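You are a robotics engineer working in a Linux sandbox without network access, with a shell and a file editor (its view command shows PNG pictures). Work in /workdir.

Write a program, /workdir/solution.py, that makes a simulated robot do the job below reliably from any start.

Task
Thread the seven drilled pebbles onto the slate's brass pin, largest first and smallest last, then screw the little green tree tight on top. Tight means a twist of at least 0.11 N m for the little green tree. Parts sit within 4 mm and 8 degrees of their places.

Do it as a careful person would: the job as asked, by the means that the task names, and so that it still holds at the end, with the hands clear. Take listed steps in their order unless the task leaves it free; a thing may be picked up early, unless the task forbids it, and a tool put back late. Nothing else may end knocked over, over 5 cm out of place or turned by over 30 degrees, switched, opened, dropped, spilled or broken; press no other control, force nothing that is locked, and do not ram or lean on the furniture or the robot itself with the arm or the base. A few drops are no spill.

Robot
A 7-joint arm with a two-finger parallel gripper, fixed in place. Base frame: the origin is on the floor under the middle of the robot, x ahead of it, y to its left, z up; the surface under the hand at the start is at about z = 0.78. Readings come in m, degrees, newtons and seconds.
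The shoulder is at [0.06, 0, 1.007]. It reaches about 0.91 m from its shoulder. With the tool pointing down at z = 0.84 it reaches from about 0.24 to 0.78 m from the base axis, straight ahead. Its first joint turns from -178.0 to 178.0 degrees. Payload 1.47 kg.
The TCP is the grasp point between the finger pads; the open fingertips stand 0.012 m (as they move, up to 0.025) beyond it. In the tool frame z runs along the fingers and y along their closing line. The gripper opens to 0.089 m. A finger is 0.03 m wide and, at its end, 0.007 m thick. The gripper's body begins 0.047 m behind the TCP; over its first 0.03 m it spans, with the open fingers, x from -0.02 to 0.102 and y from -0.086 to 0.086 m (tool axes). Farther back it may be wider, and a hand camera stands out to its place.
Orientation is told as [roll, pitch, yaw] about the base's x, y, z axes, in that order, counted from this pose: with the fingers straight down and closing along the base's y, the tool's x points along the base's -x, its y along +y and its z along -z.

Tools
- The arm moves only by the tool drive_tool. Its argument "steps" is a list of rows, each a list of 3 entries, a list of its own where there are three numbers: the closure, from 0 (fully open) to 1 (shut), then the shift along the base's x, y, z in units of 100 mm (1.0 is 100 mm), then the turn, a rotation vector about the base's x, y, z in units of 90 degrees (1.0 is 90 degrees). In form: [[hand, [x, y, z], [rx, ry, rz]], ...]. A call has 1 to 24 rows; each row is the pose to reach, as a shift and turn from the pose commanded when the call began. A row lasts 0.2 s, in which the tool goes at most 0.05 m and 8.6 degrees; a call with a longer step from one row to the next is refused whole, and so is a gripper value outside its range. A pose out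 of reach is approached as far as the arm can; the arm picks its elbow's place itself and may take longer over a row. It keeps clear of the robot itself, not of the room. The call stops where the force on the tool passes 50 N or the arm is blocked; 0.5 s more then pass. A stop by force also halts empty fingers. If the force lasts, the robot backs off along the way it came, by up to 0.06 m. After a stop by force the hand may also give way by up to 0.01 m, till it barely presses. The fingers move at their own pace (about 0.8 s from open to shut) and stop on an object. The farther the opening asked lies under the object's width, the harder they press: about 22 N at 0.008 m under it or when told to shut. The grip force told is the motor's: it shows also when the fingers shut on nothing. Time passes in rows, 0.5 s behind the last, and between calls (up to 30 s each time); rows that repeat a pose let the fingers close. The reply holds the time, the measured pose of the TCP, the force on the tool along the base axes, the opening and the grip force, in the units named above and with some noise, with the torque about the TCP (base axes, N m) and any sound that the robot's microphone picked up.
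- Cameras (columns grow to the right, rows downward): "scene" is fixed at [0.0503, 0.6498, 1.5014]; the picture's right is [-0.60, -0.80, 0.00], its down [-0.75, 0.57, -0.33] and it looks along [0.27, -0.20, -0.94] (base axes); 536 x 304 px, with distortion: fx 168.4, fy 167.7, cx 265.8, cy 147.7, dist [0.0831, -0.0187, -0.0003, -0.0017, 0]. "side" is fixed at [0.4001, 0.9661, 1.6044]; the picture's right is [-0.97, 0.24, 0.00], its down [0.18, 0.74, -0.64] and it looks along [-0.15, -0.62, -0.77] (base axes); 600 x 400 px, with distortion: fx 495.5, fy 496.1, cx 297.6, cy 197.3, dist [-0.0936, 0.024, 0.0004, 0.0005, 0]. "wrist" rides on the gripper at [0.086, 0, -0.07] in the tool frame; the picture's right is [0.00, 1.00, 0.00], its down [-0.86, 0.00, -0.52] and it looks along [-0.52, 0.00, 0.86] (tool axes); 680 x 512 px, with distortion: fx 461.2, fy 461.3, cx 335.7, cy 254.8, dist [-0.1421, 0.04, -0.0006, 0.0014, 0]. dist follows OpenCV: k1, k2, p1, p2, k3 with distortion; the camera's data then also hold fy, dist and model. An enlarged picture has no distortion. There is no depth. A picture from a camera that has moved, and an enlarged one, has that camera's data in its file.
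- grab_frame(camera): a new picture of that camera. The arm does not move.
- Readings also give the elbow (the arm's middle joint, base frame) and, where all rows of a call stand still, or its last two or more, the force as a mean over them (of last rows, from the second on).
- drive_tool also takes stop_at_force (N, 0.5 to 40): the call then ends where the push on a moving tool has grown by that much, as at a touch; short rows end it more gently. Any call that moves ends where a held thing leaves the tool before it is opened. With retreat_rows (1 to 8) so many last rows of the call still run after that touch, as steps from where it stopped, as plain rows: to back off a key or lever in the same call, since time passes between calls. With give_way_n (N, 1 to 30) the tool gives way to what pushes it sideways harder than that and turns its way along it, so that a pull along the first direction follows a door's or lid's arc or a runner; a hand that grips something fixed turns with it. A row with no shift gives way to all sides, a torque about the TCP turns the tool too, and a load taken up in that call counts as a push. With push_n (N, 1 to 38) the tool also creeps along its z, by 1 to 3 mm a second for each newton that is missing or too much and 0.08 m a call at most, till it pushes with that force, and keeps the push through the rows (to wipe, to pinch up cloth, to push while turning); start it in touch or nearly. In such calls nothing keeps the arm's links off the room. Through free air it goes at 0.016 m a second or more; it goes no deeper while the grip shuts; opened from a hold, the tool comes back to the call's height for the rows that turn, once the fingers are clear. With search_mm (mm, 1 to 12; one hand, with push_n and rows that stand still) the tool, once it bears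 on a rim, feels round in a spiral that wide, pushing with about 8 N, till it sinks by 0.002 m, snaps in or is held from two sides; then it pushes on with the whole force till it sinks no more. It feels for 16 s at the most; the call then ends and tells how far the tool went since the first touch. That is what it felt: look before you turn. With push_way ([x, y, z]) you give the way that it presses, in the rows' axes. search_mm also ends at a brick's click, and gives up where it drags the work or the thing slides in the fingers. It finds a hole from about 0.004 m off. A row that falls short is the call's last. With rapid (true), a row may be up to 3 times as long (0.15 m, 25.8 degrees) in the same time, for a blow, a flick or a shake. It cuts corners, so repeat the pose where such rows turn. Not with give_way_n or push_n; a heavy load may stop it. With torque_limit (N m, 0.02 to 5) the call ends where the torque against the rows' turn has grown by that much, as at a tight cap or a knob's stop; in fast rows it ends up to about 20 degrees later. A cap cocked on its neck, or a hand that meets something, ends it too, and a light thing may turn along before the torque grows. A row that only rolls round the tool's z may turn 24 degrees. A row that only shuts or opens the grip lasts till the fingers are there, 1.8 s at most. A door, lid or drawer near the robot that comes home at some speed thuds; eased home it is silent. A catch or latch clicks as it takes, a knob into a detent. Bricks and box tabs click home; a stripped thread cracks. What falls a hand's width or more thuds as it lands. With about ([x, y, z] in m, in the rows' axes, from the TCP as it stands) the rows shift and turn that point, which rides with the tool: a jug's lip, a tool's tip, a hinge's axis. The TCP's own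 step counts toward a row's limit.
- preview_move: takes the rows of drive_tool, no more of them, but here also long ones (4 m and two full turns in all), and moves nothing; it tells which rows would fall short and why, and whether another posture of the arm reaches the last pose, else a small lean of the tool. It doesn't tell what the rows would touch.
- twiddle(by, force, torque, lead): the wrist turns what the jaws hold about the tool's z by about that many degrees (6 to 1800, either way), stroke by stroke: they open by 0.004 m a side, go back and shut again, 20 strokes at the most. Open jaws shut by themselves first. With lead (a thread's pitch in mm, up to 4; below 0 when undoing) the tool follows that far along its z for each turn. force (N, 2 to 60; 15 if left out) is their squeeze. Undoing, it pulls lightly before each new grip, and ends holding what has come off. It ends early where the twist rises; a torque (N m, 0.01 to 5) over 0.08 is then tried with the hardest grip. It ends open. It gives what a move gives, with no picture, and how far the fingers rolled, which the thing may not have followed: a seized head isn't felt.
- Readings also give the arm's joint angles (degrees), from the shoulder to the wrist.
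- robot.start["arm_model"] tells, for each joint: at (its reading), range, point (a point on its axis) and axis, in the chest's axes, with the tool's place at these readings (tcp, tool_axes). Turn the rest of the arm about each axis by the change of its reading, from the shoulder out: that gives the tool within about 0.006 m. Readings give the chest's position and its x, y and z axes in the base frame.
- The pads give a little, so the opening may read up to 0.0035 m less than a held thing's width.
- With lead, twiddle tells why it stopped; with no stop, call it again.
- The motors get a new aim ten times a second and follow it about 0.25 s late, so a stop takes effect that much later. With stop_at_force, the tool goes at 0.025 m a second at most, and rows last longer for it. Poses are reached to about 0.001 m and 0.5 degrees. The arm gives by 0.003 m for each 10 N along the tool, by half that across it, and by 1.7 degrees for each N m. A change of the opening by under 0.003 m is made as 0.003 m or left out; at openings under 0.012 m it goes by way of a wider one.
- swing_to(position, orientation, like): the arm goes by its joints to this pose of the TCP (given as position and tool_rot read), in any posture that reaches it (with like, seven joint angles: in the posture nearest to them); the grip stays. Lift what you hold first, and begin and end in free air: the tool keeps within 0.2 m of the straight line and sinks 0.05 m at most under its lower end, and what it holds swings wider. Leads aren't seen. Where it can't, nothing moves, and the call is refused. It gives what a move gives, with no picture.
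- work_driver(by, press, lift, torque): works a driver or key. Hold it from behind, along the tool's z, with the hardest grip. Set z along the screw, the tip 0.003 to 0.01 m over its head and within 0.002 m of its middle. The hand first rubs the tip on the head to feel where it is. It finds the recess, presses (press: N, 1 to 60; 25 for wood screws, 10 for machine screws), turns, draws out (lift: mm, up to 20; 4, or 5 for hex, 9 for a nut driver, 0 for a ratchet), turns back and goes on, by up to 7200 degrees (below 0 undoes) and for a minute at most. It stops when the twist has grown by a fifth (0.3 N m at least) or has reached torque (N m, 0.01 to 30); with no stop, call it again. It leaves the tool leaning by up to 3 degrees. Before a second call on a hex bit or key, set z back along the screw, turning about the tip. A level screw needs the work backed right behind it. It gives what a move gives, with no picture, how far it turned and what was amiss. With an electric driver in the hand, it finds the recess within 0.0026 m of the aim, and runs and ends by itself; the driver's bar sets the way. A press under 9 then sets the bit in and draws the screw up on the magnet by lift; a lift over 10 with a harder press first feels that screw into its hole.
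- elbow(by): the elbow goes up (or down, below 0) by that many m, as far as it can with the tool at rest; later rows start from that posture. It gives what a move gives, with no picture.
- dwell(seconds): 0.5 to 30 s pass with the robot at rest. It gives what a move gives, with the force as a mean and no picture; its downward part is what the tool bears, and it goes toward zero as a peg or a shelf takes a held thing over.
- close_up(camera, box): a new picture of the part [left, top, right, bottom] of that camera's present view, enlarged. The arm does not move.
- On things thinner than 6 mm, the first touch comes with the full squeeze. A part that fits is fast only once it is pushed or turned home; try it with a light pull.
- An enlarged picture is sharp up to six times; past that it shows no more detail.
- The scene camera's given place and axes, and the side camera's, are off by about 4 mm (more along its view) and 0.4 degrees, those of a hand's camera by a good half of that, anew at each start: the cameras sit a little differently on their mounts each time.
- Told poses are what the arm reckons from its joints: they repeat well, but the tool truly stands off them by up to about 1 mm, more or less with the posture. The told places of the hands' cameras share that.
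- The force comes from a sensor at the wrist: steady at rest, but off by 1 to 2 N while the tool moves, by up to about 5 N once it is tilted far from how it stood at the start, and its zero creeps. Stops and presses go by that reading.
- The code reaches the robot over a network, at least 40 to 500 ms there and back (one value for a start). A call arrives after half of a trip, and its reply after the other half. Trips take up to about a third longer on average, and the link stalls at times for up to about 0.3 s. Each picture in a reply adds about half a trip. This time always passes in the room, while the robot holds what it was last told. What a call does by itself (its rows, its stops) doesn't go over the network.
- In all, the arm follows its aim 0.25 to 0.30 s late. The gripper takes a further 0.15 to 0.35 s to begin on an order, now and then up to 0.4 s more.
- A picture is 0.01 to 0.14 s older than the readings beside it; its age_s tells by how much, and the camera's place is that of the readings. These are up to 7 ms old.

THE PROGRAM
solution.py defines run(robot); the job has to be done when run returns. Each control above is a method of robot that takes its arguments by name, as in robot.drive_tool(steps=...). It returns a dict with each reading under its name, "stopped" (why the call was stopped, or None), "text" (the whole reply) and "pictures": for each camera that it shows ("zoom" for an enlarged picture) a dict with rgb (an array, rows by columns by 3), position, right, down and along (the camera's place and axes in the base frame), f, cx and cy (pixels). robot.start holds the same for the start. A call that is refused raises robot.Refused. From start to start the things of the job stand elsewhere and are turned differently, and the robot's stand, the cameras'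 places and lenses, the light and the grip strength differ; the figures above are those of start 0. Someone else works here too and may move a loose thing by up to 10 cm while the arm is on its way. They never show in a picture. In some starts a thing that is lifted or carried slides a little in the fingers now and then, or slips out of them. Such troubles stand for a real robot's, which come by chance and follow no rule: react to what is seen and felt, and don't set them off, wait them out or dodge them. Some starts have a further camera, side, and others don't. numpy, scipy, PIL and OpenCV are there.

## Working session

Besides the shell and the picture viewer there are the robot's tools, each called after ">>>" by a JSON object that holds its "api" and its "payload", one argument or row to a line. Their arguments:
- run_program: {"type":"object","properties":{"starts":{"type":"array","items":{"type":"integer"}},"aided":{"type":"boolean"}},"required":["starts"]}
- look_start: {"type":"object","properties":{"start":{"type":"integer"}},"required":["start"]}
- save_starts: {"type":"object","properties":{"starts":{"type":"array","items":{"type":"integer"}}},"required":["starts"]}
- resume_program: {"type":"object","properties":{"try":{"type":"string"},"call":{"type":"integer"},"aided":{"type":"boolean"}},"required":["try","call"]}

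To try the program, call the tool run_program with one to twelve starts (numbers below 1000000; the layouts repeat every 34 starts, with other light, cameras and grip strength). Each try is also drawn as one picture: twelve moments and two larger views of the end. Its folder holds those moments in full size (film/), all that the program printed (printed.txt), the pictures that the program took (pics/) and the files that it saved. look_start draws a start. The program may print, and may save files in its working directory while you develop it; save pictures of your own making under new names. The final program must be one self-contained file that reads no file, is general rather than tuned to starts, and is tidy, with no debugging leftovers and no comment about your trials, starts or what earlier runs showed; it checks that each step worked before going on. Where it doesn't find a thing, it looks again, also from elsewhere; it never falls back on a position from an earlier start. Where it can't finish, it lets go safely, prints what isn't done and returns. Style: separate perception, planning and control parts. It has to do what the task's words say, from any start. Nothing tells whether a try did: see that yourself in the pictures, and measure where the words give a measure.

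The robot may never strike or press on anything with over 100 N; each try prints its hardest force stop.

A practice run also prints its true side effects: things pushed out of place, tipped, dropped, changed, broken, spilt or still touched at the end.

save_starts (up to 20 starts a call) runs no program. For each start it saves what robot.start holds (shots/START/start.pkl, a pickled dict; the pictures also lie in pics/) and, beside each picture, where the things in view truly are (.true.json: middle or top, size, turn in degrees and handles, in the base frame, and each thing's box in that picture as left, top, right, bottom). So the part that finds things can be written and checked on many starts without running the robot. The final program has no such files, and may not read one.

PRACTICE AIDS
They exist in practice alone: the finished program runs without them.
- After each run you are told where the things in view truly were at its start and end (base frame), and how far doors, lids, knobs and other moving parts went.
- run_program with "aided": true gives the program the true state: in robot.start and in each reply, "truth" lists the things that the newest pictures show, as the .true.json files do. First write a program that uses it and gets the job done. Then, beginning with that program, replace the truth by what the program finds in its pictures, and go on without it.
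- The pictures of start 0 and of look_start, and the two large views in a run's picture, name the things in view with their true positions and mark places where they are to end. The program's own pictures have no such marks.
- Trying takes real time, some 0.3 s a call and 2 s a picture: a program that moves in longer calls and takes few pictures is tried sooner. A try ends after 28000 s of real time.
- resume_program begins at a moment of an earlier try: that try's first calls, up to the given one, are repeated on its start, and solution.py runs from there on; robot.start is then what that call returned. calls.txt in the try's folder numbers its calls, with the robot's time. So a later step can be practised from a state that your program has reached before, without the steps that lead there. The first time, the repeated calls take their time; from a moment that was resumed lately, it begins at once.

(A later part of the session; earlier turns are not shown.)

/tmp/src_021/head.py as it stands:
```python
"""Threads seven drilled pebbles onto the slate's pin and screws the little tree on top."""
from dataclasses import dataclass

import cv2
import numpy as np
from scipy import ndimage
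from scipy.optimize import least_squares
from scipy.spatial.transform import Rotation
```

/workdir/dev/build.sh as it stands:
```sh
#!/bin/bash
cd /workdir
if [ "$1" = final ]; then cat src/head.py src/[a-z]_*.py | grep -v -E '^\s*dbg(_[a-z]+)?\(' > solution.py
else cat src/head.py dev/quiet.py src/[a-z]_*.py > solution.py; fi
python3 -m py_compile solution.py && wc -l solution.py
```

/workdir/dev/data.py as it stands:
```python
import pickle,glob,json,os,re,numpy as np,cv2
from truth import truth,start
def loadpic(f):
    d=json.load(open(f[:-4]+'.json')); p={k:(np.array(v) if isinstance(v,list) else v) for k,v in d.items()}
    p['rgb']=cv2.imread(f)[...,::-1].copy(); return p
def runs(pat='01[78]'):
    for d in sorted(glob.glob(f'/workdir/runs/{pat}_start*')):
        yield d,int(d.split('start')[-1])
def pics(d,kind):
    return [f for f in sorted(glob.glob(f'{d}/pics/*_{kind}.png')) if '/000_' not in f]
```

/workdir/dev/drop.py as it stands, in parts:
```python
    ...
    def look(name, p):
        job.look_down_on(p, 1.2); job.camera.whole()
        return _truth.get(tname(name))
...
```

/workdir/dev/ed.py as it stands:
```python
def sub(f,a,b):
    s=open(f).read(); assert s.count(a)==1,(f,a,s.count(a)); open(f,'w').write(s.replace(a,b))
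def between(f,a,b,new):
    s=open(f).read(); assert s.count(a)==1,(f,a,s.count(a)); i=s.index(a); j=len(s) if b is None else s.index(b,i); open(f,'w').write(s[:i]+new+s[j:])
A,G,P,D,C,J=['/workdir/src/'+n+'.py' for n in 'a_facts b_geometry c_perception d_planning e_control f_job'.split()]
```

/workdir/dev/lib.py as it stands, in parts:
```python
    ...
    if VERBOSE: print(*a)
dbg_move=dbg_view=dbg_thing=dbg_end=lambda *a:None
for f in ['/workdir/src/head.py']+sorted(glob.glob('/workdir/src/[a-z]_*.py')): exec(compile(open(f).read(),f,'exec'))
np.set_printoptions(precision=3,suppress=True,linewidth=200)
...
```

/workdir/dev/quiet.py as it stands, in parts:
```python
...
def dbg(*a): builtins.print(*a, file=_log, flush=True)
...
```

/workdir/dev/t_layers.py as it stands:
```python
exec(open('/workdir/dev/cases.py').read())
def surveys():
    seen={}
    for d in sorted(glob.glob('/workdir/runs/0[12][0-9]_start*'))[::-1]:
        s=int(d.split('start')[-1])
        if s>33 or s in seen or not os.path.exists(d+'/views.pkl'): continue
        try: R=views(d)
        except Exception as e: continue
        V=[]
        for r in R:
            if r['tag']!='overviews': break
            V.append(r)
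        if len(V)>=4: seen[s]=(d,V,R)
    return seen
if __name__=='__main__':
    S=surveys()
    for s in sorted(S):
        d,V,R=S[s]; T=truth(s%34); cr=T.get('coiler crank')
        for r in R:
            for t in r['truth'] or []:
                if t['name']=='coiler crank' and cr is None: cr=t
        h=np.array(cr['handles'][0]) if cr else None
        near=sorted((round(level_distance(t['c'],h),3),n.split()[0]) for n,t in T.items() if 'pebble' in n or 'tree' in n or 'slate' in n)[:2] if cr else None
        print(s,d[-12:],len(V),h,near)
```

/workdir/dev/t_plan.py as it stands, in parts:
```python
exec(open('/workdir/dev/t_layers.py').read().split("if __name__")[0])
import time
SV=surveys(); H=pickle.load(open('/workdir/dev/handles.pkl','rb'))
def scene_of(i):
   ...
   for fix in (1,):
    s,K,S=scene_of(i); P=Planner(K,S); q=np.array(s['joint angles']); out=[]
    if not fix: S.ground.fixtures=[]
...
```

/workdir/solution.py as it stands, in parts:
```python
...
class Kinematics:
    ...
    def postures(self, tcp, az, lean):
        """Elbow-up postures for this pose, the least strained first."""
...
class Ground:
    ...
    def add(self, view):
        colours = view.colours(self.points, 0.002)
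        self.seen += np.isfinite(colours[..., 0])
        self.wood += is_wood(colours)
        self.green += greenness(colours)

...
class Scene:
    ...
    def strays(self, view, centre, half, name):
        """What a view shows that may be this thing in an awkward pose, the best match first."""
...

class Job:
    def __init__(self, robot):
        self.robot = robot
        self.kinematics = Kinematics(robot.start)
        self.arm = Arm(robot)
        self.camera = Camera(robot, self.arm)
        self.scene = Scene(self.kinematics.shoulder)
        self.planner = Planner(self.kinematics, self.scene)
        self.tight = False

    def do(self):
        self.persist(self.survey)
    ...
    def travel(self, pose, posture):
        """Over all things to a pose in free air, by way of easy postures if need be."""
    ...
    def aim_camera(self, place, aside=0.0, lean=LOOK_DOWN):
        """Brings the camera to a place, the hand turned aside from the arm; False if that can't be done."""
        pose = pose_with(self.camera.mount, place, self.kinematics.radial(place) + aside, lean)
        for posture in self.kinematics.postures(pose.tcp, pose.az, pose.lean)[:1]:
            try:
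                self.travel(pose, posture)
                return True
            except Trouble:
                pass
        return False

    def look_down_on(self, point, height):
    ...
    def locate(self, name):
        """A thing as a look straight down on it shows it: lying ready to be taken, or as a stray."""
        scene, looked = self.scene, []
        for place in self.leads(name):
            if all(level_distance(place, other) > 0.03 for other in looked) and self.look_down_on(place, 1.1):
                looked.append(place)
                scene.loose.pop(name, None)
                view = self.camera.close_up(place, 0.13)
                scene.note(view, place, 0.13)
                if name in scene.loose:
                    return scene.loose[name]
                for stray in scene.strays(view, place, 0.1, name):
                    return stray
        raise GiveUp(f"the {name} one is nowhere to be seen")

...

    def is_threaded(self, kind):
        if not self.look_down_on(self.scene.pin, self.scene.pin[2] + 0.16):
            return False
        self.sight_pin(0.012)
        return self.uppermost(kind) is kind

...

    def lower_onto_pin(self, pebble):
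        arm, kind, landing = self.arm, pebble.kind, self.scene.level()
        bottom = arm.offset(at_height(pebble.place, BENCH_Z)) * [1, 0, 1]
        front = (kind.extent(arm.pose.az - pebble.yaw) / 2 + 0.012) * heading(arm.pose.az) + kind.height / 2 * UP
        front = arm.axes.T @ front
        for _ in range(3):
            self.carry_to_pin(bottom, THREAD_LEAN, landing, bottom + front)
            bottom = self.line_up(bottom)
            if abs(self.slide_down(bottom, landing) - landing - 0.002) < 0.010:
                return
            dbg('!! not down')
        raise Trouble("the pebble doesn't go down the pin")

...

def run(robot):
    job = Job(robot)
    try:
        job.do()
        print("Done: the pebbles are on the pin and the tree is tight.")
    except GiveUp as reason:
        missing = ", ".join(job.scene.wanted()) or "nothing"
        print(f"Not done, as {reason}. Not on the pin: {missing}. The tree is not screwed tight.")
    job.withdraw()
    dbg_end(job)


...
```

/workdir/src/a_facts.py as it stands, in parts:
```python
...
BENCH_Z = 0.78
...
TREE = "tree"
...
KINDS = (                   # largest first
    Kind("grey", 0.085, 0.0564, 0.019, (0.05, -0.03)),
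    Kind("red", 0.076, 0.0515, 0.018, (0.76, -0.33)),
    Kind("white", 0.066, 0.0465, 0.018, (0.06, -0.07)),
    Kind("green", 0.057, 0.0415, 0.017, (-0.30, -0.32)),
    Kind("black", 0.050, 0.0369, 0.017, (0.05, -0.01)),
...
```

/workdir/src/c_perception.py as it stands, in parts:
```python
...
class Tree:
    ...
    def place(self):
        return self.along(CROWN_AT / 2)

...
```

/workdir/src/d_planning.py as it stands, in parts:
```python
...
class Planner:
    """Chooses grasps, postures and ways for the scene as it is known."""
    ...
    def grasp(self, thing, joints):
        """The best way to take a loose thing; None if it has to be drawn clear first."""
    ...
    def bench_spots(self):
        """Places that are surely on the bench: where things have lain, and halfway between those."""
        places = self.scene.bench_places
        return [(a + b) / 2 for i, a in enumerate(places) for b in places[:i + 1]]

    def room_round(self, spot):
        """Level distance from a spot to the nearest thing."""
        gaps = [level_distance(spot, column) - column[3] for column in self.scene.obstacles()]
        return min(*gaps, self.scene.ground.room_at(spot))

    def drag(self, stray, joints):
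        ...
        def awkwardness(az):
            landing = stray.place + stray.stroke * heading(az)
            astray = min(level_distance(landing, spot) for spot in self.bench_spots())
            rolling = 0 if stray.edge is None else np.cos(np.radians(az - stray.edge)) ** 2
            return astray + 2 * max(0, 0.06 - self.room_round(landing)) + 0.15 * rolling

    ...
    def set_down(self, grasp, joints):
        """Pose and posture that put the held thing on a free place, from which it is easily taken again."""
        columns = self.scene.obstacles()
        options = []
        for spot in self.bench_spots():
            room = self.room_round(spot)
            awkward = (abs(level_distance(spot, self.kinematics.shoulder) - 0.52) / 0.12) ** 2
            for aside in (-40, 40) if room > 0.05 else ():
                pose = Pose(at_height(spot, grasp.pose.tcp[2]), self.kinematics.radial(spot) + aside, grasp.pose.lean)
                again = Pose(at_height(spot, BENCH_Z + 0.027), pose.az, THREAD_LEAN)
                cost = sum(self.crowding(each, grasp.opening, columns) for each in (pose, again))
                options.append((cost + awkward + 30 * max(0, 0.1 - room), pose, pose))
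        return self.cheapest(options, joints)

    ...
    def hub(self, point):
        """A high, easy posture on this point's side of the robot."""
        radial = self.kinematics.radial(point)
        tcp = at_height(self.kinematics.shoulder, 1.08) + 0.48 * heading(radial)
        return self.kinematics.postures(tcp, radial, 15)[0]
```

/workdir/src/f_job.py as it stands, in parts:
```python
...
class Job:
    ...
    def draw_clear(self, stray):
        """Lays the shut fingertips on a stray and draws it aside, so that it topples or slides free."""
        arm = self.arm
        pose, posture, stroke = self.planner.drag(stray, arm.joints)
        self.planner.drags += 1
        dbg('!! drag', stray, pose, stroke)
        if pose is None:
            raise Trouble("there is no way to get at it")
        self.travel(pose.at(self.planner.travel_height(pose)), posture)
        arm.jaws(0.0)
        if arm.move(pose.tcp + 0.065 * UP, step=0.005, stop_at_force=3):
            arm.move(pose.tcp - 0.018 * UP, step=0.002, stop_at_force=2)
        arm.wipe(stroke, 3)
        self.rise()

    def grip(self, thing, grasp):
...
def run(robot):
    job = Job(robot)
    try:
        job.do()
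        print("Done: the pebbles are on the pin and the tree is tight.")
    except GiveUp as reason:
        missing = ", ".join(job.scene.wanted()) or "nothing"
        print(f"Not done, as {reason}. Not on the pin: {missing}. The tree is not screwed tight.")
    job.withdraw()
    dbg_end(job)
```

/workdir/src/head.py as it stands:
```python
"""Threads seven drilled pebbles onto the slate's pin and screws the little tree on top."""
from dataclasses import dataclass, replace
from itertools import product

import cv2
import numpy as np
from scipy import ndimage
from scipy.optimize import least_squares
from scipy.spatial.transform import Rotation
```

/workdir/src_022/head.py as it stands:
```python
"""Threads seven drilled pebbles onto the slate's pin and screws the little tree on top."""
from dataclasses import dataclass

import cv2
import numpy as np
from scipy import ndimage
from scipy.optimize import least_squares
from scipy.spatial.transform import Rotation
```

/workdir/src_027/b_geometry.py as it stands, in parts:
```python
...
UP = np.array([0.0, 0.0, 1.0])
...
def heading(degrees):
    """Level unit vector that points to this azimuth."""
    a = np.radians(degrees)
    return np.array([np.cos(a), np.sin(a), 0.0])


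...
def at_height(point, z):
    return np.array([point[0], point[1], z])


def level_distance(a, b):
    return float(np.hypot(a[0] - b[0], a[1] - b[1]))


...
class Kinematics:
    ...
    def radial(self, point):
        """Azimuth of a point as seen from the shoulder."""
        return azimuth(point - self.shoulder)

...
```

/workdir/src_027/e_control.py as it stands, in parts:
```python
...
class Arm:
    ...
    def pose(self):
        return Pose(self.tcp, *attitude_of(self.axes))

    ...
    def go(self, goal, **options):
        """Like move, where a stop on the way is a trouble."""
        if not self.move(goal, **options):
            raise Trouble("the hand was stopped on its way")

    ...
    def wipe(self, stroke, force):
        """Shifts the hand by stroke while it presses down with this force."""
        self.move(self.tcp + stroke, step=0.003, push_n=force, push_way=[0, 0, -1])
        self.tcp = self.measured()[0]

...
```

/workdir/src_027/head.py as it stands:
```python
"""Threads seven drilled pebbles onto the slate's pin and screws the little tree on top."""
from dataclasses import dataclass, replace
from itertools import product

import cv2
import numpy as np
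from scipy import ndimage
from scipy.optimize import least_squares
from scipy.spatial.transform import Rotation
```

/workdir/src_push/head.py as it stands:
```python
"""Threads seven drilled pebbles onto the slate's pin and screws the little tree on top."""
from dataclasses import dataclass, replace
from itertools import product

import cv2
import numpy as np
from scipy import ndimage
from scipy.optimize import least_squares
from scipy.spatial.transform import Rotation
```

View /workdir/start0/pics/000_side.png

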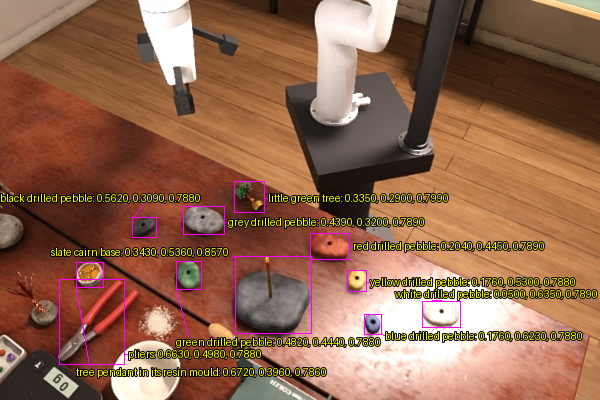

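```bash
cd /workdir && cp -r src src_029 && cat > /tmp/e1.py <<'EOF'
exec(open('/workdir/dev/ed.py').read())
sub(D,'''        radial = self.kinematics.radial(point)
        tcp = at_height(self.kinematics.shoulder, 1.08)''','''        radial = np.clip(self.kinematics.radial(point), -150, 150)
        tcp = at_height(self.kinematics.shoulder, 1.08)''')
sub(D,'''    def room_round(self, spot):''','''    def edge_risk(self, spot):
        """How far a spot falls short of lying well within the part of the bench where things have lain."""
        outline = cv2.convexHull(np.float32([place[:2] for place in self.scene.bench_places]))
        return max(0, 0.05 - cv2.pointPolygonTest(outline, (float(spot[0]), float(spot[1])), True))

    def room_round(self, spot):''')
sub(D,'''            astray = min(level_distance(landing, spot) for spot in self.bench_spots())
''','')
sub(D,'''return astray + 2 * max''','''return self.edge_risk(landing) + 2 * max''')
sub(D,'''            awkward = (abs(level_distance(spot, self.kinematics.shoulder) - 0.52) / 0.12) ** 2
''','''            awkward = ((level_distance(spot, self.kinematics.shoulder) - 0.52) / 0.12) ** 2 + 40 * self.edge_risk(spot)
''')
sub(J,'''        arm.wipe(stroke, 3)
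        self.rise()
''','''        if arm.tcp[2] > pose.tcp[2] + 0.035:
            self.push_over(stroke / np.linalg.norm(stroke))
        else:
            arm.wipe(stroke, 3)
        self.rise()

    def push_over(self, way):
        """From the top of a thing that stands on end, goes down beside it and gently pushes it over."""
        top = self.arm.tcp
        for back, rise in ((0, 0.008), (0.045, 0.008), (0.045, -0.014), (-0.02, -0.014)):
            self.arm.go(top - back * way + rise * UP, step=0.004, stop_at_force=3)
''')
sub(J,'''    except GiveUp as reason:
        missing''','''    except Exception as reason:     # whatever stops the job, the hand has to let go safely
        dbg_raise(reason)
        missing''')
EOF
python3 /tmp/e1.py && cat >> dev/quiet.py <<'EOF'
def dbg_raise(e):
    import traceback
    if not isinstance(e, GiveUp): traceback.print_exc(); dbg('!! EXCEPTION', traceback.format_exc())

EOF
sed -i 's/^dbg_move=dbg_view=/dbg_raise=dbg_move=dbg_view=/' dev/lib.py
cat > dev/t_hub.py <<'EOF'
exec(open('/workdir/dev/t_plan.py').read().split("if __name__")[0])
ims=[]
for i in sorted(SV):
    s,K,S=scene_of(i); P=Planner(K,S); q=np.array(s['joint angles']); S.bench_places.append(at_height(S.pin,BENCH_Z))
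    for az in range(-180,180,15): P.hub(K.shoulder+heading(az))
    out=[]
    for name in [k.name for k in KINDS]+[TREE]:
        g=P.grasp(S.loose[name],q); th=S.loose.pop(name)
        if g is not None and name in ('grey','green',TREE):
            p,_=P.set_down(g,g.joints)
            out.append('%s %s'%(name, None if p is None else 'risk %.0f room %.0f r %.2f depth %.3f'%(1000*P.edge_risk(p.tcp),1000*P.room_round(p.tcp),level_distance(p.tcp,K.shoulder),p.tcp@heading(45))))
        if name!=TREE: S.stacked.append(th.kind)
    print(i,'front %.3f'%min(b@heading(45) for b in S.bench_places),*out,sep=' | ',flush=True)
EOF
python3 dev/t_hub.py
```

```text
Traceback (most recent call last):
  File "/workdir/dev/t_hub.py", line 1, in <module>
    exec(open('/workdir/dev/t_plan.py').read().split("if __name__")[0])
    ~~~~^^^^^^^^^^^^^^^^^^^^^^^^^^^^^^^^^^^^^^^^^^^^^^^^^^^^^^^^^^^^^^^
  File "<string>", line 1
    exec(open('/workdir/dev/t_layers.py').read().split("
                                                       ^
SyntaxError: unterminated string literal (detected at line 1)
```

```bash
cd /workdir && sed -i '1s/.*/exec(open("\/workdir\/dev\/t_plan.py").read().rsplit("if __name__",1)[0])/' dev/t_hub.py && python3 dev/t_hub.py
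```

```text
0 | front 0.442 | grey risk 0 room 81 r 0.51 depth 0.549 | green risk 0 room 104 r 0.55 depth 0.596 | tree risk 0 room 114 r 0.51 depth 0.549
1 | front 0.462 | grey risk 0 room 68 r 0.55 depth 0.586 | green risk 0 room 72 r 0.49 depth 0.530 | tree risk 0 room 142 r 0.55 depth 0.585
2 | front 0.377 | grey risk 8 room 58 r 0.45 depth 0.489 | green risk 50 room 110 r 0.53 depth 0.462 | tree risk 0 room 113 r 0.52 depth 0.566
3 | front 0.548 | grey risk 0 room 66 r 0.63 depth 0.669 | green risk 0 room 72 r 0.63 depth 0.669 | tree risk 0 room 96 r 0.60 depth 0.610
4 | front 0.443 | grey risk 50 room 96 r 0.41 depth 0.457 | green risk 33 room 101 r 0.54 depth 0.516
5 | front 0.540 | grey risk 9 room 95 r 0.63 depth 0.628 | green risk 0 room 103 r 0.64 depth 0.649 | tree risk 0 room 152 r 0.59 depth 0.607
7 | front 0.449 | grey risk 50 room 80 r 0.48 depth 0.517 | green risk 0 room 53 r 0.51 depth 0.549 | tree risk 3 room 60 r 0.55 depth 0.592
9 | front 0.478 | grey risk 0 room 81 r 0.54 depth 0.578 | green risk 0 room 108 r 0.58 depth 0.622 | tree risk 0 room 112 r 0.52 depth 0.545
10 | front 0.528 | grey risk 13 room 83 r 0.59 depth 0.632 | green risk 0 room 119 r 0.63 depth 0.600 | tree risk 0 room 139 r 0.59 depth 0.585
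11 | front 0.439 | grey risk 50 room 53 r 0.60 depth 0.544 | green risk 17 room 62 r 0.52 depth 0.517 | tree risk 0 room 114 r 0.52 depth 0.540
12 | front 0.439 | grey risk 0 room 125 r 0.48 depth 0.525 | green risk 0 room 125 r 0.48 depth 0.525 | tree risk 0 room 145 r 0.52 depth 0.516
13 | front 0.401 | grey risk 0 room 51 r 0.44 depth 0.459 | green risk 0 room 78 r 0.55 depth 0.512 | tree risk 0 room 216 r 0.52 depth 0.463
14 | front 0.366 | grey risk 50 room 112 r 0.52 depth 0.535 | green risk 0 room 96 r 0.55 depth 0.490 | tree risk 0 room 130 r 0.46 depth 0.496
17 | front 0.449 | grey risk 5 room 70 r 0.46 depth 0.505 | green risk 5 room 70 r 0.46 depth 0.505 | tree risk 0 room 87 r 0.49 depth 0.534
20 | front 0.454 | grey risk 50 room 102 r 0.52 depth 0.454 | green risk 0 room 92 r 0.61 depth 0.583 | tree risk 2 room 118 r 0.57 depth 0.530
21 | front 0.371 | grey risk 0 room 75 r 0.56 depth 0.572 | green risk 0 room 92 r 0.55 depth 0.541 | tree risk 0 room 136 r 0.51 depth 0.522
24 | front 0.495 | grey risk 0 room 82 r 0.57 depth 0.608 | green risk 0 room 82 r 0.57 depth 0.608 | tree risk 0 room 104 r 0.52 depth 0.560
25 | front 0.456 | grey risk 3 room 96 r 0.53 depth 0.573 | green risk 3 room 96 r 0.53 depth 0.573 | tree risk 3 room 105 r 0.53 depth 0.573
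26 | front 0.499 | grey risk 0 room 94 r 0.56 depth 0.597 | green risk 0 room 108 r 0.56 depth 0.568 | tree risk 0 room 115 r 0.51 depth 0.555
28 | front 0.442 | grey risk 0 room 68 r 0.50 depth 0.540 | green risk 0 room 68 r 0.50 depth 0.540 | tree risk 0 room 98 r 0.59 depth 0.517
32 | front 0.361 | grey risk 27 room 86 r 0.49 depth 0.402 | green risk 0 room 94 r 0.56 depth 0.468 | tree risk 0 room 101 r 0.56 depth 0.468
```

```bash
cd /workdir && dev/build.sh && cat dev/odd_tree.py >> solution.py && python3 -m py_compile solution.py
```

```text
1751 solution.py
```

>>> {"api": "run_program", "payload": {
  "starts": [9,32],
  "aided": true
}}

```text
start 9: the program ran to its end; ended at 623 s after 293 calls; force stops 0; side effects: none; picture: runs/030_start9/film.png
truly, at the start (base frame, m): slate cairn base middle [0.45, 0.572, 0.857], turned -145.0 degrees; grey drilled pebble middle [0.376, 0.309, 0.789], turned -89.0 degrees; red drilled pebble middle [0.269, 0.588, 0.789], turned -87.0 degrees; white drilled pebble middle [0.187, 0.664, 0.789], turned -5.0 degrees; green drilled pebble middle [0.52, 0.388, 0.788], turned -41.0 degrees; black drilled pebble middle [0.651, 0.381, 0.788], turned -63.0 degrees; yellow drilled pebble middle [0.23, 0.446, 0.788], turned -152.0 degrees; blue drilled pebble middle [0.192, 0.49, 0.788], turned 29.0 degrees; little green tree middle [0.307, 0.419, 0.799], turned 90.0 degrees; coiler crank middle [0.454, 0.684, 0.899], turned to 0.0 degrees (shut 0.0, open 360.0)
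truly, at the end (base frame, m): slate cairn base middle [0.45, 0.572, 0.857], turned -145.0 degrees; grey drilled pebble middle [0.376, 0.309, 0.789], turned -89.0 degrees; red drilled pebble middle [0.269, 0.588, 0.789], turned -87.0 degrees; white drilled pebble middle [0.187, 0.664, 0.789], turned -5.0 degrees; green drilled pebble middle [0.52, 0.388, 0.788], turned -41.0 degrees; black drilled pebble middle [0.651, 0.381, 0.788], turned -63.0 degrees; yellow drilled pebble middle [0.23, 0.446, 0.788], turned -152.0 degrees; blue drilled pebble middle [0.192, 0.49, 0.788], turned 29.0 degrees; little green tree middle [0.351, 0.455, 0.798], turned -171.0 degrees; coiler crank middle [0.454, 0.684, 0.899], turned to 0.0 degrees (shut 0.0, open 360.0)
truly, parts that move: coiler crank turns from 0 (shut) to 360 (open) degrees: 0 at the start, 0 to 0 on the way, 0 at the end; coiler reel turns from 0 (shut) to 360 (open) degrees: 0 at the start, 0 to 0 on the way, 0 at the end; turntable switch slides from 0 (shut) to 16 (open) mm: 0 at the start, 0 to 0 on the way, 0 at the end; start key of the curing cabinet slides from 0 (shut) to 2 (open) mm: -0 at the start, -0 to -0 on the way, -0 at the end; bead scale tare button slides from 0 (shut) to 2 (open) mm: -0 at the start, -0 to -0 on the way, -0 at the end
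Done: the pebbles are on the pin and the tree is tight.

start 32: the program ran to its end; ended at 357 s after 220 calls; force stops 0; side effects: none; picture: runs/030_start32/film.png
truly, at the start (base frame, m): slate cairn base middle [0.253, 0.486, 0.857], turned -48.0 degrees; grey drilled pebble middle [0.208, 0.345, 0.789], turned -135.0 degrees; red drilled pebble middle [0.163, 0.578, 0.789], turned 76.0 degrees; white drilled pebble middle [-0.047, 0.631, 0.789], turned -60.0 degrees; green drilled pebble middle [0.447, 0.348, 0.788], turned -11.0 degrees; black drilled pebble middle [0.411, 0.425, 0.788], turned 78.0 degrees; yellow drilled pebble middle [0.122, 0.388, 0.788], turned 159.0 degrees; blue drilled pebble middle [0.099, 0.668, 0.788], turned 27.0 degrees; little green tree middle [0.298, 0.587, 0.799], turned 146.0 degrees; coiler crank middle [0.348, 0.649, 0.899], turned to 0.0 degrees (shut 0.0, open 360.0); bead dish middle [0.495, 0.637, 0.806], turned -45.0 degrees; pliers middle [0.593, 0.498, 0.788], turned 45.0 degrees; tree pendant in its resin mould middle [0.601, 0.396, 0.786], turned -45.0 degrees; coiler reel middle [0.337, 0.762, 0.82], turned to 0.0 degrees (shut 0.0, open 360.0); twisted copper offcut middle [0.447, 0.737, 0.781], turned -45.0 degrees
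truly, at the end (base frame, m): slate cairn base middle [0.253, 0.486, 0.857], turned -48.0 degrees; grey drilled pebble middle [0.208, 0.345, 0.789], turned -135.0 degrees; red drilled pebble middle [0.163, 0.578, 0.789], turned 76.0 degrees; white drilled pebble middle [-0.048, 0.632, 0.789], turned -60.0 degrees; green drilled pebble middle [0.447, 0.348, 0.788], turned -11.0 degrees; black drilled pebble middle [0.411, 0.425, 0.788], turned 78.0 degrees; yellow drilled pebble middle [0.122, 0.388, 0.788], turned 159.0 degrees; blue drilled pebble middle [0.099, 0.668, 0.788], turned 27.0 degrees; little green tree middle [-0.01, 0.576, 0.799], turned -122.0 degrees; coiler crank middle [0.348, 0.649, 0.899], turned to 0.0 degrees (shut 0.0, open 360.0)
truly, parts that move: coiler crank turns from 0 (shut) to 360 (open) degrees: 0 at the start, 0 to 0 on the way, 0 at the end; coiler reel turns from 0 (shut) to 360 (open) degrees: 0 at the start, 0 to 0 on the way, 0 at the end; turntable switch slides from 0 (shut) to 16 (open) mm: 0 at the start, 0 to 0 on the way, 0 at the end; start key of the curing cabinet slides from 0 (shut) to 2 (open) mm: -0 at the start, -0 to -0 on the way, -0 at the end; curing cabinet door turns from 0 (shut) to 100 (open) degrees: 0 at the start, 0 to 0 on the way, 0 at the end
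Traceback (most recent call last):
  File "solution.py", line 1744, in run
    job.do()
    ~~~~~~^^
  File "solution.py", line 1808, in do
    self.persist(fetch); dbg('!! FETCHED'); self.free_hand()
                                            ~~~~~~~~~~~~~~^^
  File "solution.py", line 1526, in free_hand
    arm.move(pose.tcp - 0.001 * UP, step=0.005, stop_at_force=5)
    ~~~~~~~~^^^^^^^^^^^^^^^^^^^^^^^^^^^^^^^^^^^^^^^^^^^^^^^^^^^^
  File "solution.py", line 1161, in move
    return self.drive(poses + poses[-1:] * rest, **options)
           ~~~~~~~~~~^^^^^^^^^^^^^^^^^^^^^^^^^^^^^^^^^^^^^^
  File "solution.py", line 1141, in drive
    self.check_hold()
    ~~~~~~~~~~~~~~~^^
  File "solution.py", line 1128, in check_hold
    raise Trouble("it slipped out of the fingers")
<run_path>.Trouble: it slipped out of the fingers
Not done, as it slipped out of the fingers. Not on the pin: grey, red, white, green, black, yellow, blue, tree. The tree is not screwed tight.
```

```bash
cd /workdir; for s in 9 32; do echo "--- $s"; grep -n -E '^!!|SOUND' runs/030_start$s/log.txt | grep -v -E 'refused|EXCEPTION' | cut -c1-200; done
```

```text
--- 9
139:!! MISPLACED tree down None view 18
152:!! drag Stray(place=array([0.4179, 0.4351, 0.813 ]), edge=None, stroke=0.085) Pose(tcp=array([0.4179, 0.4351, 0.8329]), az=30, lean=0) [-0.0736  0.0425  0.    ]
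163:!! trouble: it lies awkwardly
184:!! trouble: it isn't where it was
200:!! trouble: it isn't where it was
216:!! trouble: it isn't where it was
225:!! drag Stray(place=array([0.3897, 0.4482, 0.7982]), edge=None, stroke=0.045) Pose(tcp=array([0.3897, 0.4482, 0.8329]), az=60, lean=0) [-0.039   0.0225  0.    ]
234:!! trouble: it lies awkwardly
247:!! drag Stray(place=array([0.3612, 0.4625, 0.7982]), edge=None, stroke=0.045) Pose(tcp=array([0.3612, 0.4625, 0.8329]), az=60, lean=0) [-0.045  0.     0.   ]
256:!! trouble: it lies awkwardly
279:!! FETCHED
313:!! FETCHED
356:!! MISPLACED tree down None view 40
367:!! drag Stray(place=array([0.3221, 0.4509, 0.813 ]), edge=None, stroke=0.085) Pose(tcp=array([0.3221, 0.4509, 0.8329]), az=30, lean=0) [0.085 0.    0.   ]
378:!! trouble: it lies awkwardly
398:!! trouble: it isn't where it was
414:!! trouble: it isn't where it was
430:!! trouble: it isn't where it was
439:!! drag Stray(place=array([0.3493, 0.447 , 0.7982]), edge=None, stroke=0.045) Pose(tcp=array([0.3493, 0.447 , 0.8329]), az=60, lean=0) [0.    0.045 0.   ]
448:!! trouble: it lies awkwardly
471:!! FETCHED
505:!! FETCHED
--- 32
83:!! trouble: it has to be taken anew at a handier place
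190:!! misplace failed the arm found no way
221:!! FETCHED
309:!! misplace failed the arm found no way
340:!! FETCHED
344:swing 353.3 [0.0801, 0.4874, 0.9918] [0.1, -9.9, -52.3] F [0.0, 0.1, 0.6] M [0.0, 0.0, 0.0] op 0.0231 q [85, 9, 6, 101, -7, 78, -35] [ 91.   9.  -0. 101.  -6.  78. -35.]   SOUND thud
```

```bash
cd /workdir && dev/build.sh final && awk 'length>120{print FILENAME": "FNR": "length": "$0}' solution.py; grep -n -i -E 'dbg|truth|trial|debug|TODO|start [0-9]' solution.py; python3 -m pyflakes solution.py 2>&1 | head; python3 - <<'EOF'
import ast,re,collections
src=open('/workdir/solution.py').read(); t=ast.parse(src)
names=collections.Counter(re.findall(r'[A-Za-z_]\w*',src))
for n in ast.walk(t):
    if isinstance(n,(ast.FunctionDef,ast.ClassDef)) and names[n.name]<2: print('unused',n.name)
    if isinstance(n,ast.FunctionDef):
        st=collections.Counter(); ld=set()
        for m in ast.walk(n):
            if isinstance(m,ast.Name):
                (ld.add(m.id) if isinstance(m.ctx,ast.Load) else st.update([m.id]))
        for a in n.args.args: st.update([a.arg])
        for k in st:
            if k not in ld and k not in('_','self'): print('unused local',n.name,k)
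        if not ast.get_docstring(n) and n.end_lineno-n.lineno>7: print('nodoc',n.name,n.end_lineno-n.lineno)
    if isinstance(n,ast.Assign):
        for tg in n.targets:
            for m in ast.walk(tg):
                if isinstance(m,ast.Attribute) and names[m.attr]<2: print('unused attr',m.attr)
                if isinstance(m,ast.Name) and m.id.isupper() and names[m.id]<2: print('unused const',m.id)
EOF
```

```text
1695 solution.py
solution.py: 276: 121:     offs = {each: np.min([np.linalg.norm(tints - fade * np.array(each.tint), axis=-1) for fade in (1, 0.8, 0.6)], axis=0)
python3.13: No module named pyflakes
nodoc run 8
nodoc __init__ 10
nodoc __init__ 9
nodoc __init__ 8
nodoc __init__ 8
nodoc lower_onto_pin 10
```

```bash
cd /workdir && for d in runs/02[0-8]_start*; do [ -f $d/log.txt ] && grep -q 'strokes lean' $d/log.txt && echo "$(basename $d) $(grep 'strokes lean' $d/log.txt | tr '\n' ' ') strokes $(grep -c torque_limit $d/log.txt) twist $(grep '   twist' $d/log.txt | awk '{printf "%s@%s ", $2,$4}' | rev | cut -c1-60 | rev) $(grep END $d/log.txt)"; done; cat runs/028_start38/printed.txt | head; ls runs/028_start38
```

```text
027_start12    strokes lean 0 96  strokes 16 twist  END [] True 1637.6
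028_start38    strokes lean 0 96  strokes 16 twist  END [] True 742.9
028_start41    strokes lean 0 96  strokes 16 twist  END [] True 790.8
028_start45    strokes lean 0 96  strokes 16 twist  END [] True 795.8
028_start46    strokes lean 12 96  strokes 16 twist  END [] True 668.7
028_start47    strokes lean 0 96  strokes 16 twist  END [] True 817.3
028_start48    strokes lean 0 96  strokes 16 twist  END [] True 770.8
028_start59    strokes lean 0 96  strokes 16 twist  END [] True 760.6
028_start66    strokes lean 0 96  strokes 16 twist  END [] True 811.3
Done: the pebbles are on the pin and the tree is tight.
calls.txt
film
film.png
log.txt
pics
printed.txt
solution.py
views.pklbash: rev: command not found
bash: rev: command not found
bash: rev: command not found
bash: rev: command not found
bash: rev: command not found
bash: rev: command not found
bash: rev: command not found
bash: rev: command not found
bash: rev: command not found
bash: rev: command not found
bash: rev: command not found
bash: rev: command not found
bash: rev: command not found
bash: rev: command not found
bash: rev: command not found
bash: rev: command not found
bash: rev: command not found
bash: rev: command not found
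```

```bash
cd /workdir && for d in runs/0[0-2][0-9]_start*; do [ -f $d/log.txt ] && grep -q 'strokes lean' $d/log.txt && echo "$(basename $d) $(grep 'strokes lean' $d/log.txt | tr '\n' ' ') strokes $(grep -c torque_limit $d/log.txt) twist $(grep '   twist' $d/log.txt | tail -5 | awk '{printf "%s@%s ", $2,$4}')"; done; grep -A14 torque_limit runs/028_start41/log.txt | tail -32 | cut -c1-200
```

```text
027_start12    strokes lean 0 96  strokes 16 twist 0.115@24 0.138@32 0.148@40 0.168@48 0.201@56 
028_start38    strokes lean 0 96  strokes 16 twist 0.127@16 0.123@24 0.143@32 0.167@40 0.177@48 
028_start41    strokes lean 0 96  strokes 16 twist 0.101@8 0.121@16 0.128@24 0.158@32 0.191@40 
028_start45    strokes lean 0 96  strokes 16 twist 0.101@24 0.124@32 0.157@40 0.167@48 0.197@56 
028_start46    strokes lean 12 96  strokes 16 twist 0.085@24 0.125@32 0.131@40 0.168@48 0.185@56 
028_start47    strokes lean 0 96  strokes 16 twist 0.119@24 0.142@32 0.162@40 0.162@48 0.182@56 
028_start48    strokes lean 0 96  strokes 16 twist 0.118@16 0.125@24 0.155@32 0.101@40 0.178@48 
028_start59    strokes lean 0 96  strokes 16 twist 0.103@16 0.133@24 0.157@32 0.160@40 0.203@48 
028_start66    strokes lean 0 96  strokes 16 twist 0.083@8 0.103@16 0.099@24 0.139@32 0.176@40 
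drive 709.2 [0.3329, 0.4878, 0.9846] [0.0, -0.1, -71.1] F [0.2, -0.2, 0.1] M [0.04, 0.05, 0.01] op 0.0436 q [56, 17, 6, 93, -2, 71, -47]    
drive 712.8 [0.3325, 0.488, 0.9843] [0.0, -0.1, -167.0] F [-1.9, 0.8, 0.2] M [0.05, 0.02, -0.02] op 0.0436 q [66, 17, -6, 93, 2, 70, 47] {'torque_limit': 0.09}   
drive 714.6 [0.3331, 0.488, 0.9843] [0.0, -0.1, -167.0] F [0.2, -0.2, 0.2] M [0.04, 0.03, 0.01] op 0.0563 q [66, 17, -6, 93, 2, 70, 47]    
drive 718.1 [0.333, 0.4878, 0.9852] [0.1, 0.0, -71.2] F [0.3, -0.3, 0.1] M [0.05, 0.06, 0.01] op 0.0563 q [58, 17, 3, 93, -1, 70, -47]    
drive 720.1 [0.3329, 0.4881, 0.9847] [0.1, 0.0, -71.2] F [0.2, -0.2, 0.3] M [0.05, 0.03, 0.01] op 0.0431 q [58, 17, 3, 93, -1, 70, -47]    
drive 723.6 [0.3328, 0.4883, 0.9843] [0.1, 0.1, -167.2] F [0.0, -0.1, 0.4] M [0.04, 0.03, -0.01] op 0.0431 q [66, 17, -5, 93, 2, 70, 47] {'torque_limit': 0.09}   
drive 725.4 [0.3328, 0.4883, 0.9843] [0.1, 0.1, -167.1] F [0.0, -0.2, 0.4] M [0.04, 0.01, 0.0] op 0.0561 q [66, 17, -5, 93, 2, 70, 47]    
drive 728.9 [0.3333, 0.488, 0.9848] [0.2, 0.1, -71.3] F [0.0, -0.1, 0.3] M [0.04, 0.01, 0.01] op 0.0561 q [58, 16, 3, 93, -1, 70, -47]    
drive 731.4 [0.333, 0.488, 0.9848] [0.2, 0.1, -71.4] F [0.1, -0.1, 0.4] M [0.03, 0.02, 0.01] op 0.0425 q [58, 16, 3, 93, -1, 70, -47]    
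drive 734.9 [0.3325, 0.4883, 0.9845] [0.1, 0.1, -167.1] F [-0.2, 0.0, 0.4] M [0.03, 0.02, -0.01] op 0.0425 q [65, 17, -5, 93, 1, 71, 47] {'torque_limit': 0.09}   
drive 736.7 [0.333, 0.488, 0.9845] [0.1, 0.1, -167.1] F [-0.1, 0.0, 0.3] M [0.01, 0.0, 0.0] op 0.0561 q [65, 17, -5, 93, 1, 71, 47]    
drive 740.3 [0.3331, 0.4879, 0.9844] [0.1, 0.1, -71.1] F [-0.2, -0.2, 0.3] M [0.05, -0.02, 0.01] op 0.0561 q [58, 17, 4, 93, -1, 70, -47]    
drive 742.3 [0.333, 0.4879, 0.9845] [0.1, 0.1, -71.1] F [-0.1, -0.2, 0.4] M [0.05, -0.01, 0.02] op 0.0429 q [58, 17, 4, 93, -1, 70, -47]    
drive 745.8 [0.3324, 0.4881, 0.9844] [0.0, 0.1, -167.2] F [-2.3, 1.0, 0.5] M [0.05, 0.0, 0.01] op 0.0429 q [65, 17, -5, 93, 1, 70, 47] {'torque_limit': 0.09}   
drive 747.8 [0.3327, 0.4879, 0.9844] [0.0, 0.1, -167.2] F [-0.2, -0.2, 0.4] M [0.04, -0.02, 0.02] op 0.0557 q [65, 17, -5, 93, 1, 70, 47]    
drive 751.3 [0.3332, 0.4877, 0.9843] [0.1, 0.2, -71.3] F [-0.1, -0.3, 0.1] M [0.06, -0.01, 0.01] op 0.0557 q [57, 16, 4, 93, -1, 70, -47]    
drive 753.1 [0.333, 0.4876, 0.9844] [0.1, 0.2, -71.3] F [-0.1, -0.3, 0.2] M [0.06, 0.0, 0.01] op 0.0436 q [57, 16, 4, 93, -1, 70, -47]    
drive 755.6 [0.3327, 0.4876, 0.9843] [0.1, 0.2, -103.6] F [0.1, -0.4, 0.3] M [0.06, 0.02, -0.02] op 0.0436 q [60, 16, 1, 93, 0, 70, -15] {'torque_limit': 0.09} stopped in row 5: the torque grew by the
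drive 757.3 [0.3327, 0.4876, 0.9843] [0.1, 0.2, -103.6] F [0.1, -0.4, 0.2] M [0.07, 0.02, 0.01] op 0.0561 q [60, 16, 1, 93, 0, 70, -15]    
drive 759.2 [0.3325, 0.4876, 0.9843] [0.1, 0.2, -71.0] F [0.0, -0.2, 0.2] M [0.04, 0.01, 0.0] op 0.0561 q [56, 16, 6, 93, -2, 70, -47]    
drive 760.2 [0.3326, 0.4876, 0.9844] [0.1, 0.2, -71.1] F [0.0, -0.2, 0.1] M [0.03, 0.01, 0.0] op 0.0561 q [56, 16, 6, 93, -2, 70, -47]    
drive 761.1 [0.3326, 0.4876, 0.9844] [0.2, 0.2, -71.1] F [0.0, -0.3, 0.2] M [0.05, 0.02, 0.0] op 0.0561 q [56, 16, 6, 93, -2, 70, -47]    
drive 762.1 [0.3326, 0.4876, 0.9844] [0.2, 0.2, -71.1] F [-0.1, -0.1, 0.3] M [0.03, 0.0, 0.0] op 0.0561 q [56, 16, 6, 93, -2, 70, -47]    
drive 763.0 [0.3326, 0.4876, 0.9844] [0.2, 0.2, -71.1] F [-0.1, -0.2, 0.3] M [0.04, 0.01, 0.01] op 0.0561 q [56, 16, 6, 93, -2, 70, -47]    
drive 765.3 [0.3329, 0.4876, 0.9846] [0.2, 0.2, -71.1] F [0.0, -0.1, 0.4] M [0.02, 0.0, 0.0] op 0.0436 q [56, 16, 6, 93, -2, 70, -47]    
drive 766.4 [0.3329, 0.4877, 0.9846] [0.2, 0.2, -71.1] F [-1.1, -2.1, 6.2] M [-0.09, 0.07, 0.01] op 0.0436 q [56, 16, 6, 93, -2, 70, -47]    
drive 767.8 [0.3328, 0.4876, 0.9846] [0.2, 0.2, -78.6] F [-1.1, -2.4, 6.1] M [-0.08, 0.06, 0.12] op 0.0436 q [56, 16, 5, 93, -2, 70, -40]    
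drive 768.8 [0.3328, 0.4877, 0.9846] [0.2, 0.3, -78.7] F [-1.2, -2.4, 6.2] M [-0.09, 0.06, 0.11] op 0.0436 q [56, 16, 5, 93, -2, 70, -40]    
drive 769.7 [0.3328, 0.4877, 0.9846] [0.2, 0.3, -78.7] F [-1.2, -2.5, 6.1] M [-0.06, 0.07, 0.08] op 0.0436 q [56, 16, 5, 93, -2, 70, -40]    
   twist 0.101 turn 8 [-1.17 -2.42  6.1 ]
drive 771.1 [0.3327, 0.4877, 0.9845] [0.2, 0.3, -86.8] F [-1.3, -2.5, 6.2] M [-0.06, 0.07, 0.14] op 0.0436 q [57, 16, 4, 93, -1, 70, -32]    
drive 772.0 [0.3327, 0.4877, 0.9845] [0.2, 0.3, -86.9] F [-1.4, -2.5, 6.1] M [-0.04, 0.07, 0.12] op 0.0436 q [57, 16, 4, 93, -1, 70, -32]    
```

```bash
cd /workdir && cat > /tmp/e2.py <<'EOF'
exec(open('/workdir/dev/ed.py').read())
sub('/workdir/src/head.py','''"""Threads seven drilled pebbles onto the slate's pin and screws the little tree on top."""
''','''"""Threads seven drilled pebbles onto the slate's pin and screws the little tree on top.

Perception finds the things in the wrist camera's pictures, planning chooses grasps and ways, and control moves the
arm. The job, at the end, ties them together: it checks each step and repeats one that failed from a fresh look.
"""
''')
sub(P,'''    offs = {each: np.min([np.linalg.norm(tints - fade * np.array(each.tint), axis=-1) for fade in (1, 0.8, 0.6)], axis=0)
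            for each in KINDS}
''','''    def off(each):
        return np.min([np.linalg.norm(tints - fade * np.array(each.tint), axis=-1) for fade in (1, 0.8, 0.6)], axis=0)

    offs = {each: off(each) for each in KINDS}
''')
sub(J,'''                for stray in scene.strays(view, place, 0.1, name):
                    return stray
''','''                strays = scene.strays(view, place, 0.1, name)
                if strays:
                    return strays[0]
''')
sub(J,'''        for posture in self.kinematics.postures(pose.tcp, pose.az, pose.lean)[:1]:
            try:
                self.travel(pose, posture)
                return True
            except Trouble:
                pass
        return False
''','''        postures = self.kinematics.postures(pose.tcp, pose.az, pose.lean)
        if not postures:
            return False
        try:
            self.travel(pose, postures[0])
        except Trouble:
            return False
        return True
''')
sub(J,'''    def lower_onto_pin(self, pebble):
''','''    def lower_onto_pin(self, pebble):
        """Takes the held pebble down the pin, till it lies on the stack."""
''')
sub(J,'''    def is_threaded(self, kind):
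''','''    def is_threaded(self, kind):
        """Whether a look down the pin shows this pebble on top of the stack."""
''')
sub(J,'''class Job:
''','''class Job:
    """The steps of the job, each with its checks."""

''')
sub(J,'''def run(robot):
''','''def run(robot):
    """Does the job, or as much of it as can be done, and leaves the hand clear."""
''')
EOF
python3 /tmp/e2.py && dev/build.sh final && awk 'length>120{print FILENAME": "FNR": "length": "$0}' solution.py; sed -n '1,20p;1660,1710p' solution.py
```

```text
1708 solution.py
"""Threads seven drilled pebbles onto the slate's pin and screws the little tree on top.

Perception finds the things in the wrist camera's pictures, planning chooses grasps and ways, and control moves the
arm. The job, at the end, ties them together: it checks each step and repeats one that failed from a fresh look.
"""
from dataclasses import dataclass, replace
from itertools import product

import cv2
import numpy as np
from scipy import ndimage
from scipy.optimize import least_squares
from scipy.spatial.transform import Rotation

# ---------------------------------------------------------------- the things of the job

BENCH_Z = 0.78
SLATE_TOP = BENCH_Z + 0.0235
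SLATE_RADIUS = 0.072
PIN_TOP = BENCH_Z + 0.1545
            arm.move(pose)
            if self.tight:
                return
        raise GiveUp("the tree doesn't come tight")

    def grip_crown(self):
        self.arm.jaws(0.0)
        if abs(self.arm.opening - 2 * CROWN_RADIUS) > 0.006:
            raise Trouble("the jaws didn't close on the crown")

    def tighten(self, pose, sweep):
        """One stroke in small steps, bearing down so that the slate stays; gives (tight, seated)."""
        arm = self.arm
        free_twist = arm.twist(5)
        self.grip_crown()
        pressed = pose.tcp - 0.004 * UP
        arm.go(pressed)
        for turn in range(8, sweep + 1, 8):
            arm.go(Pose(pressed, pose.az - turn, pose.lean), turn=4)
            twist = arm.twist(3) - free_twist
            if twist > TIGHT:
                return True, True
        return False, twist > 0.03

    def withdraw(self):
        """Puts down what the hand holds, if need be right where it is, and leaves the hand high over all things."""
        for attempt in range(4):
            try:
                if self.arm.held and attempt >= 2:
                    self.arm.move(at_height(self.arm.tcp, BENCH_Z), step=0.005, stop_at_force=4)
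                    self.let_go()
                self.free_hand()
                self.rise()
                self.swing_through(self.planner.hub(self.arm.tcp))
                return
            except (Trouble, self.robot.Refused) as trouble:
                print(f"While withdrawing, {trouble}.")


def run(robot):
    """Does the job, or as much of it as can be done, and leaves the hand clear."""
    job = Job(robot)
    try:
        job.do()
        print("Done: the pebbles are on the pin and the tree is tight.")
    except Exception as reason:     # whatever stops the job, the hand has to let go safely
        missing = ", ".join(job.scene.wanted()) or "nothing"
        print(f"Not done, as {reason}. Not on the pin: {missing}. The tree is not screwed tight.")
    job.withdraw()
```

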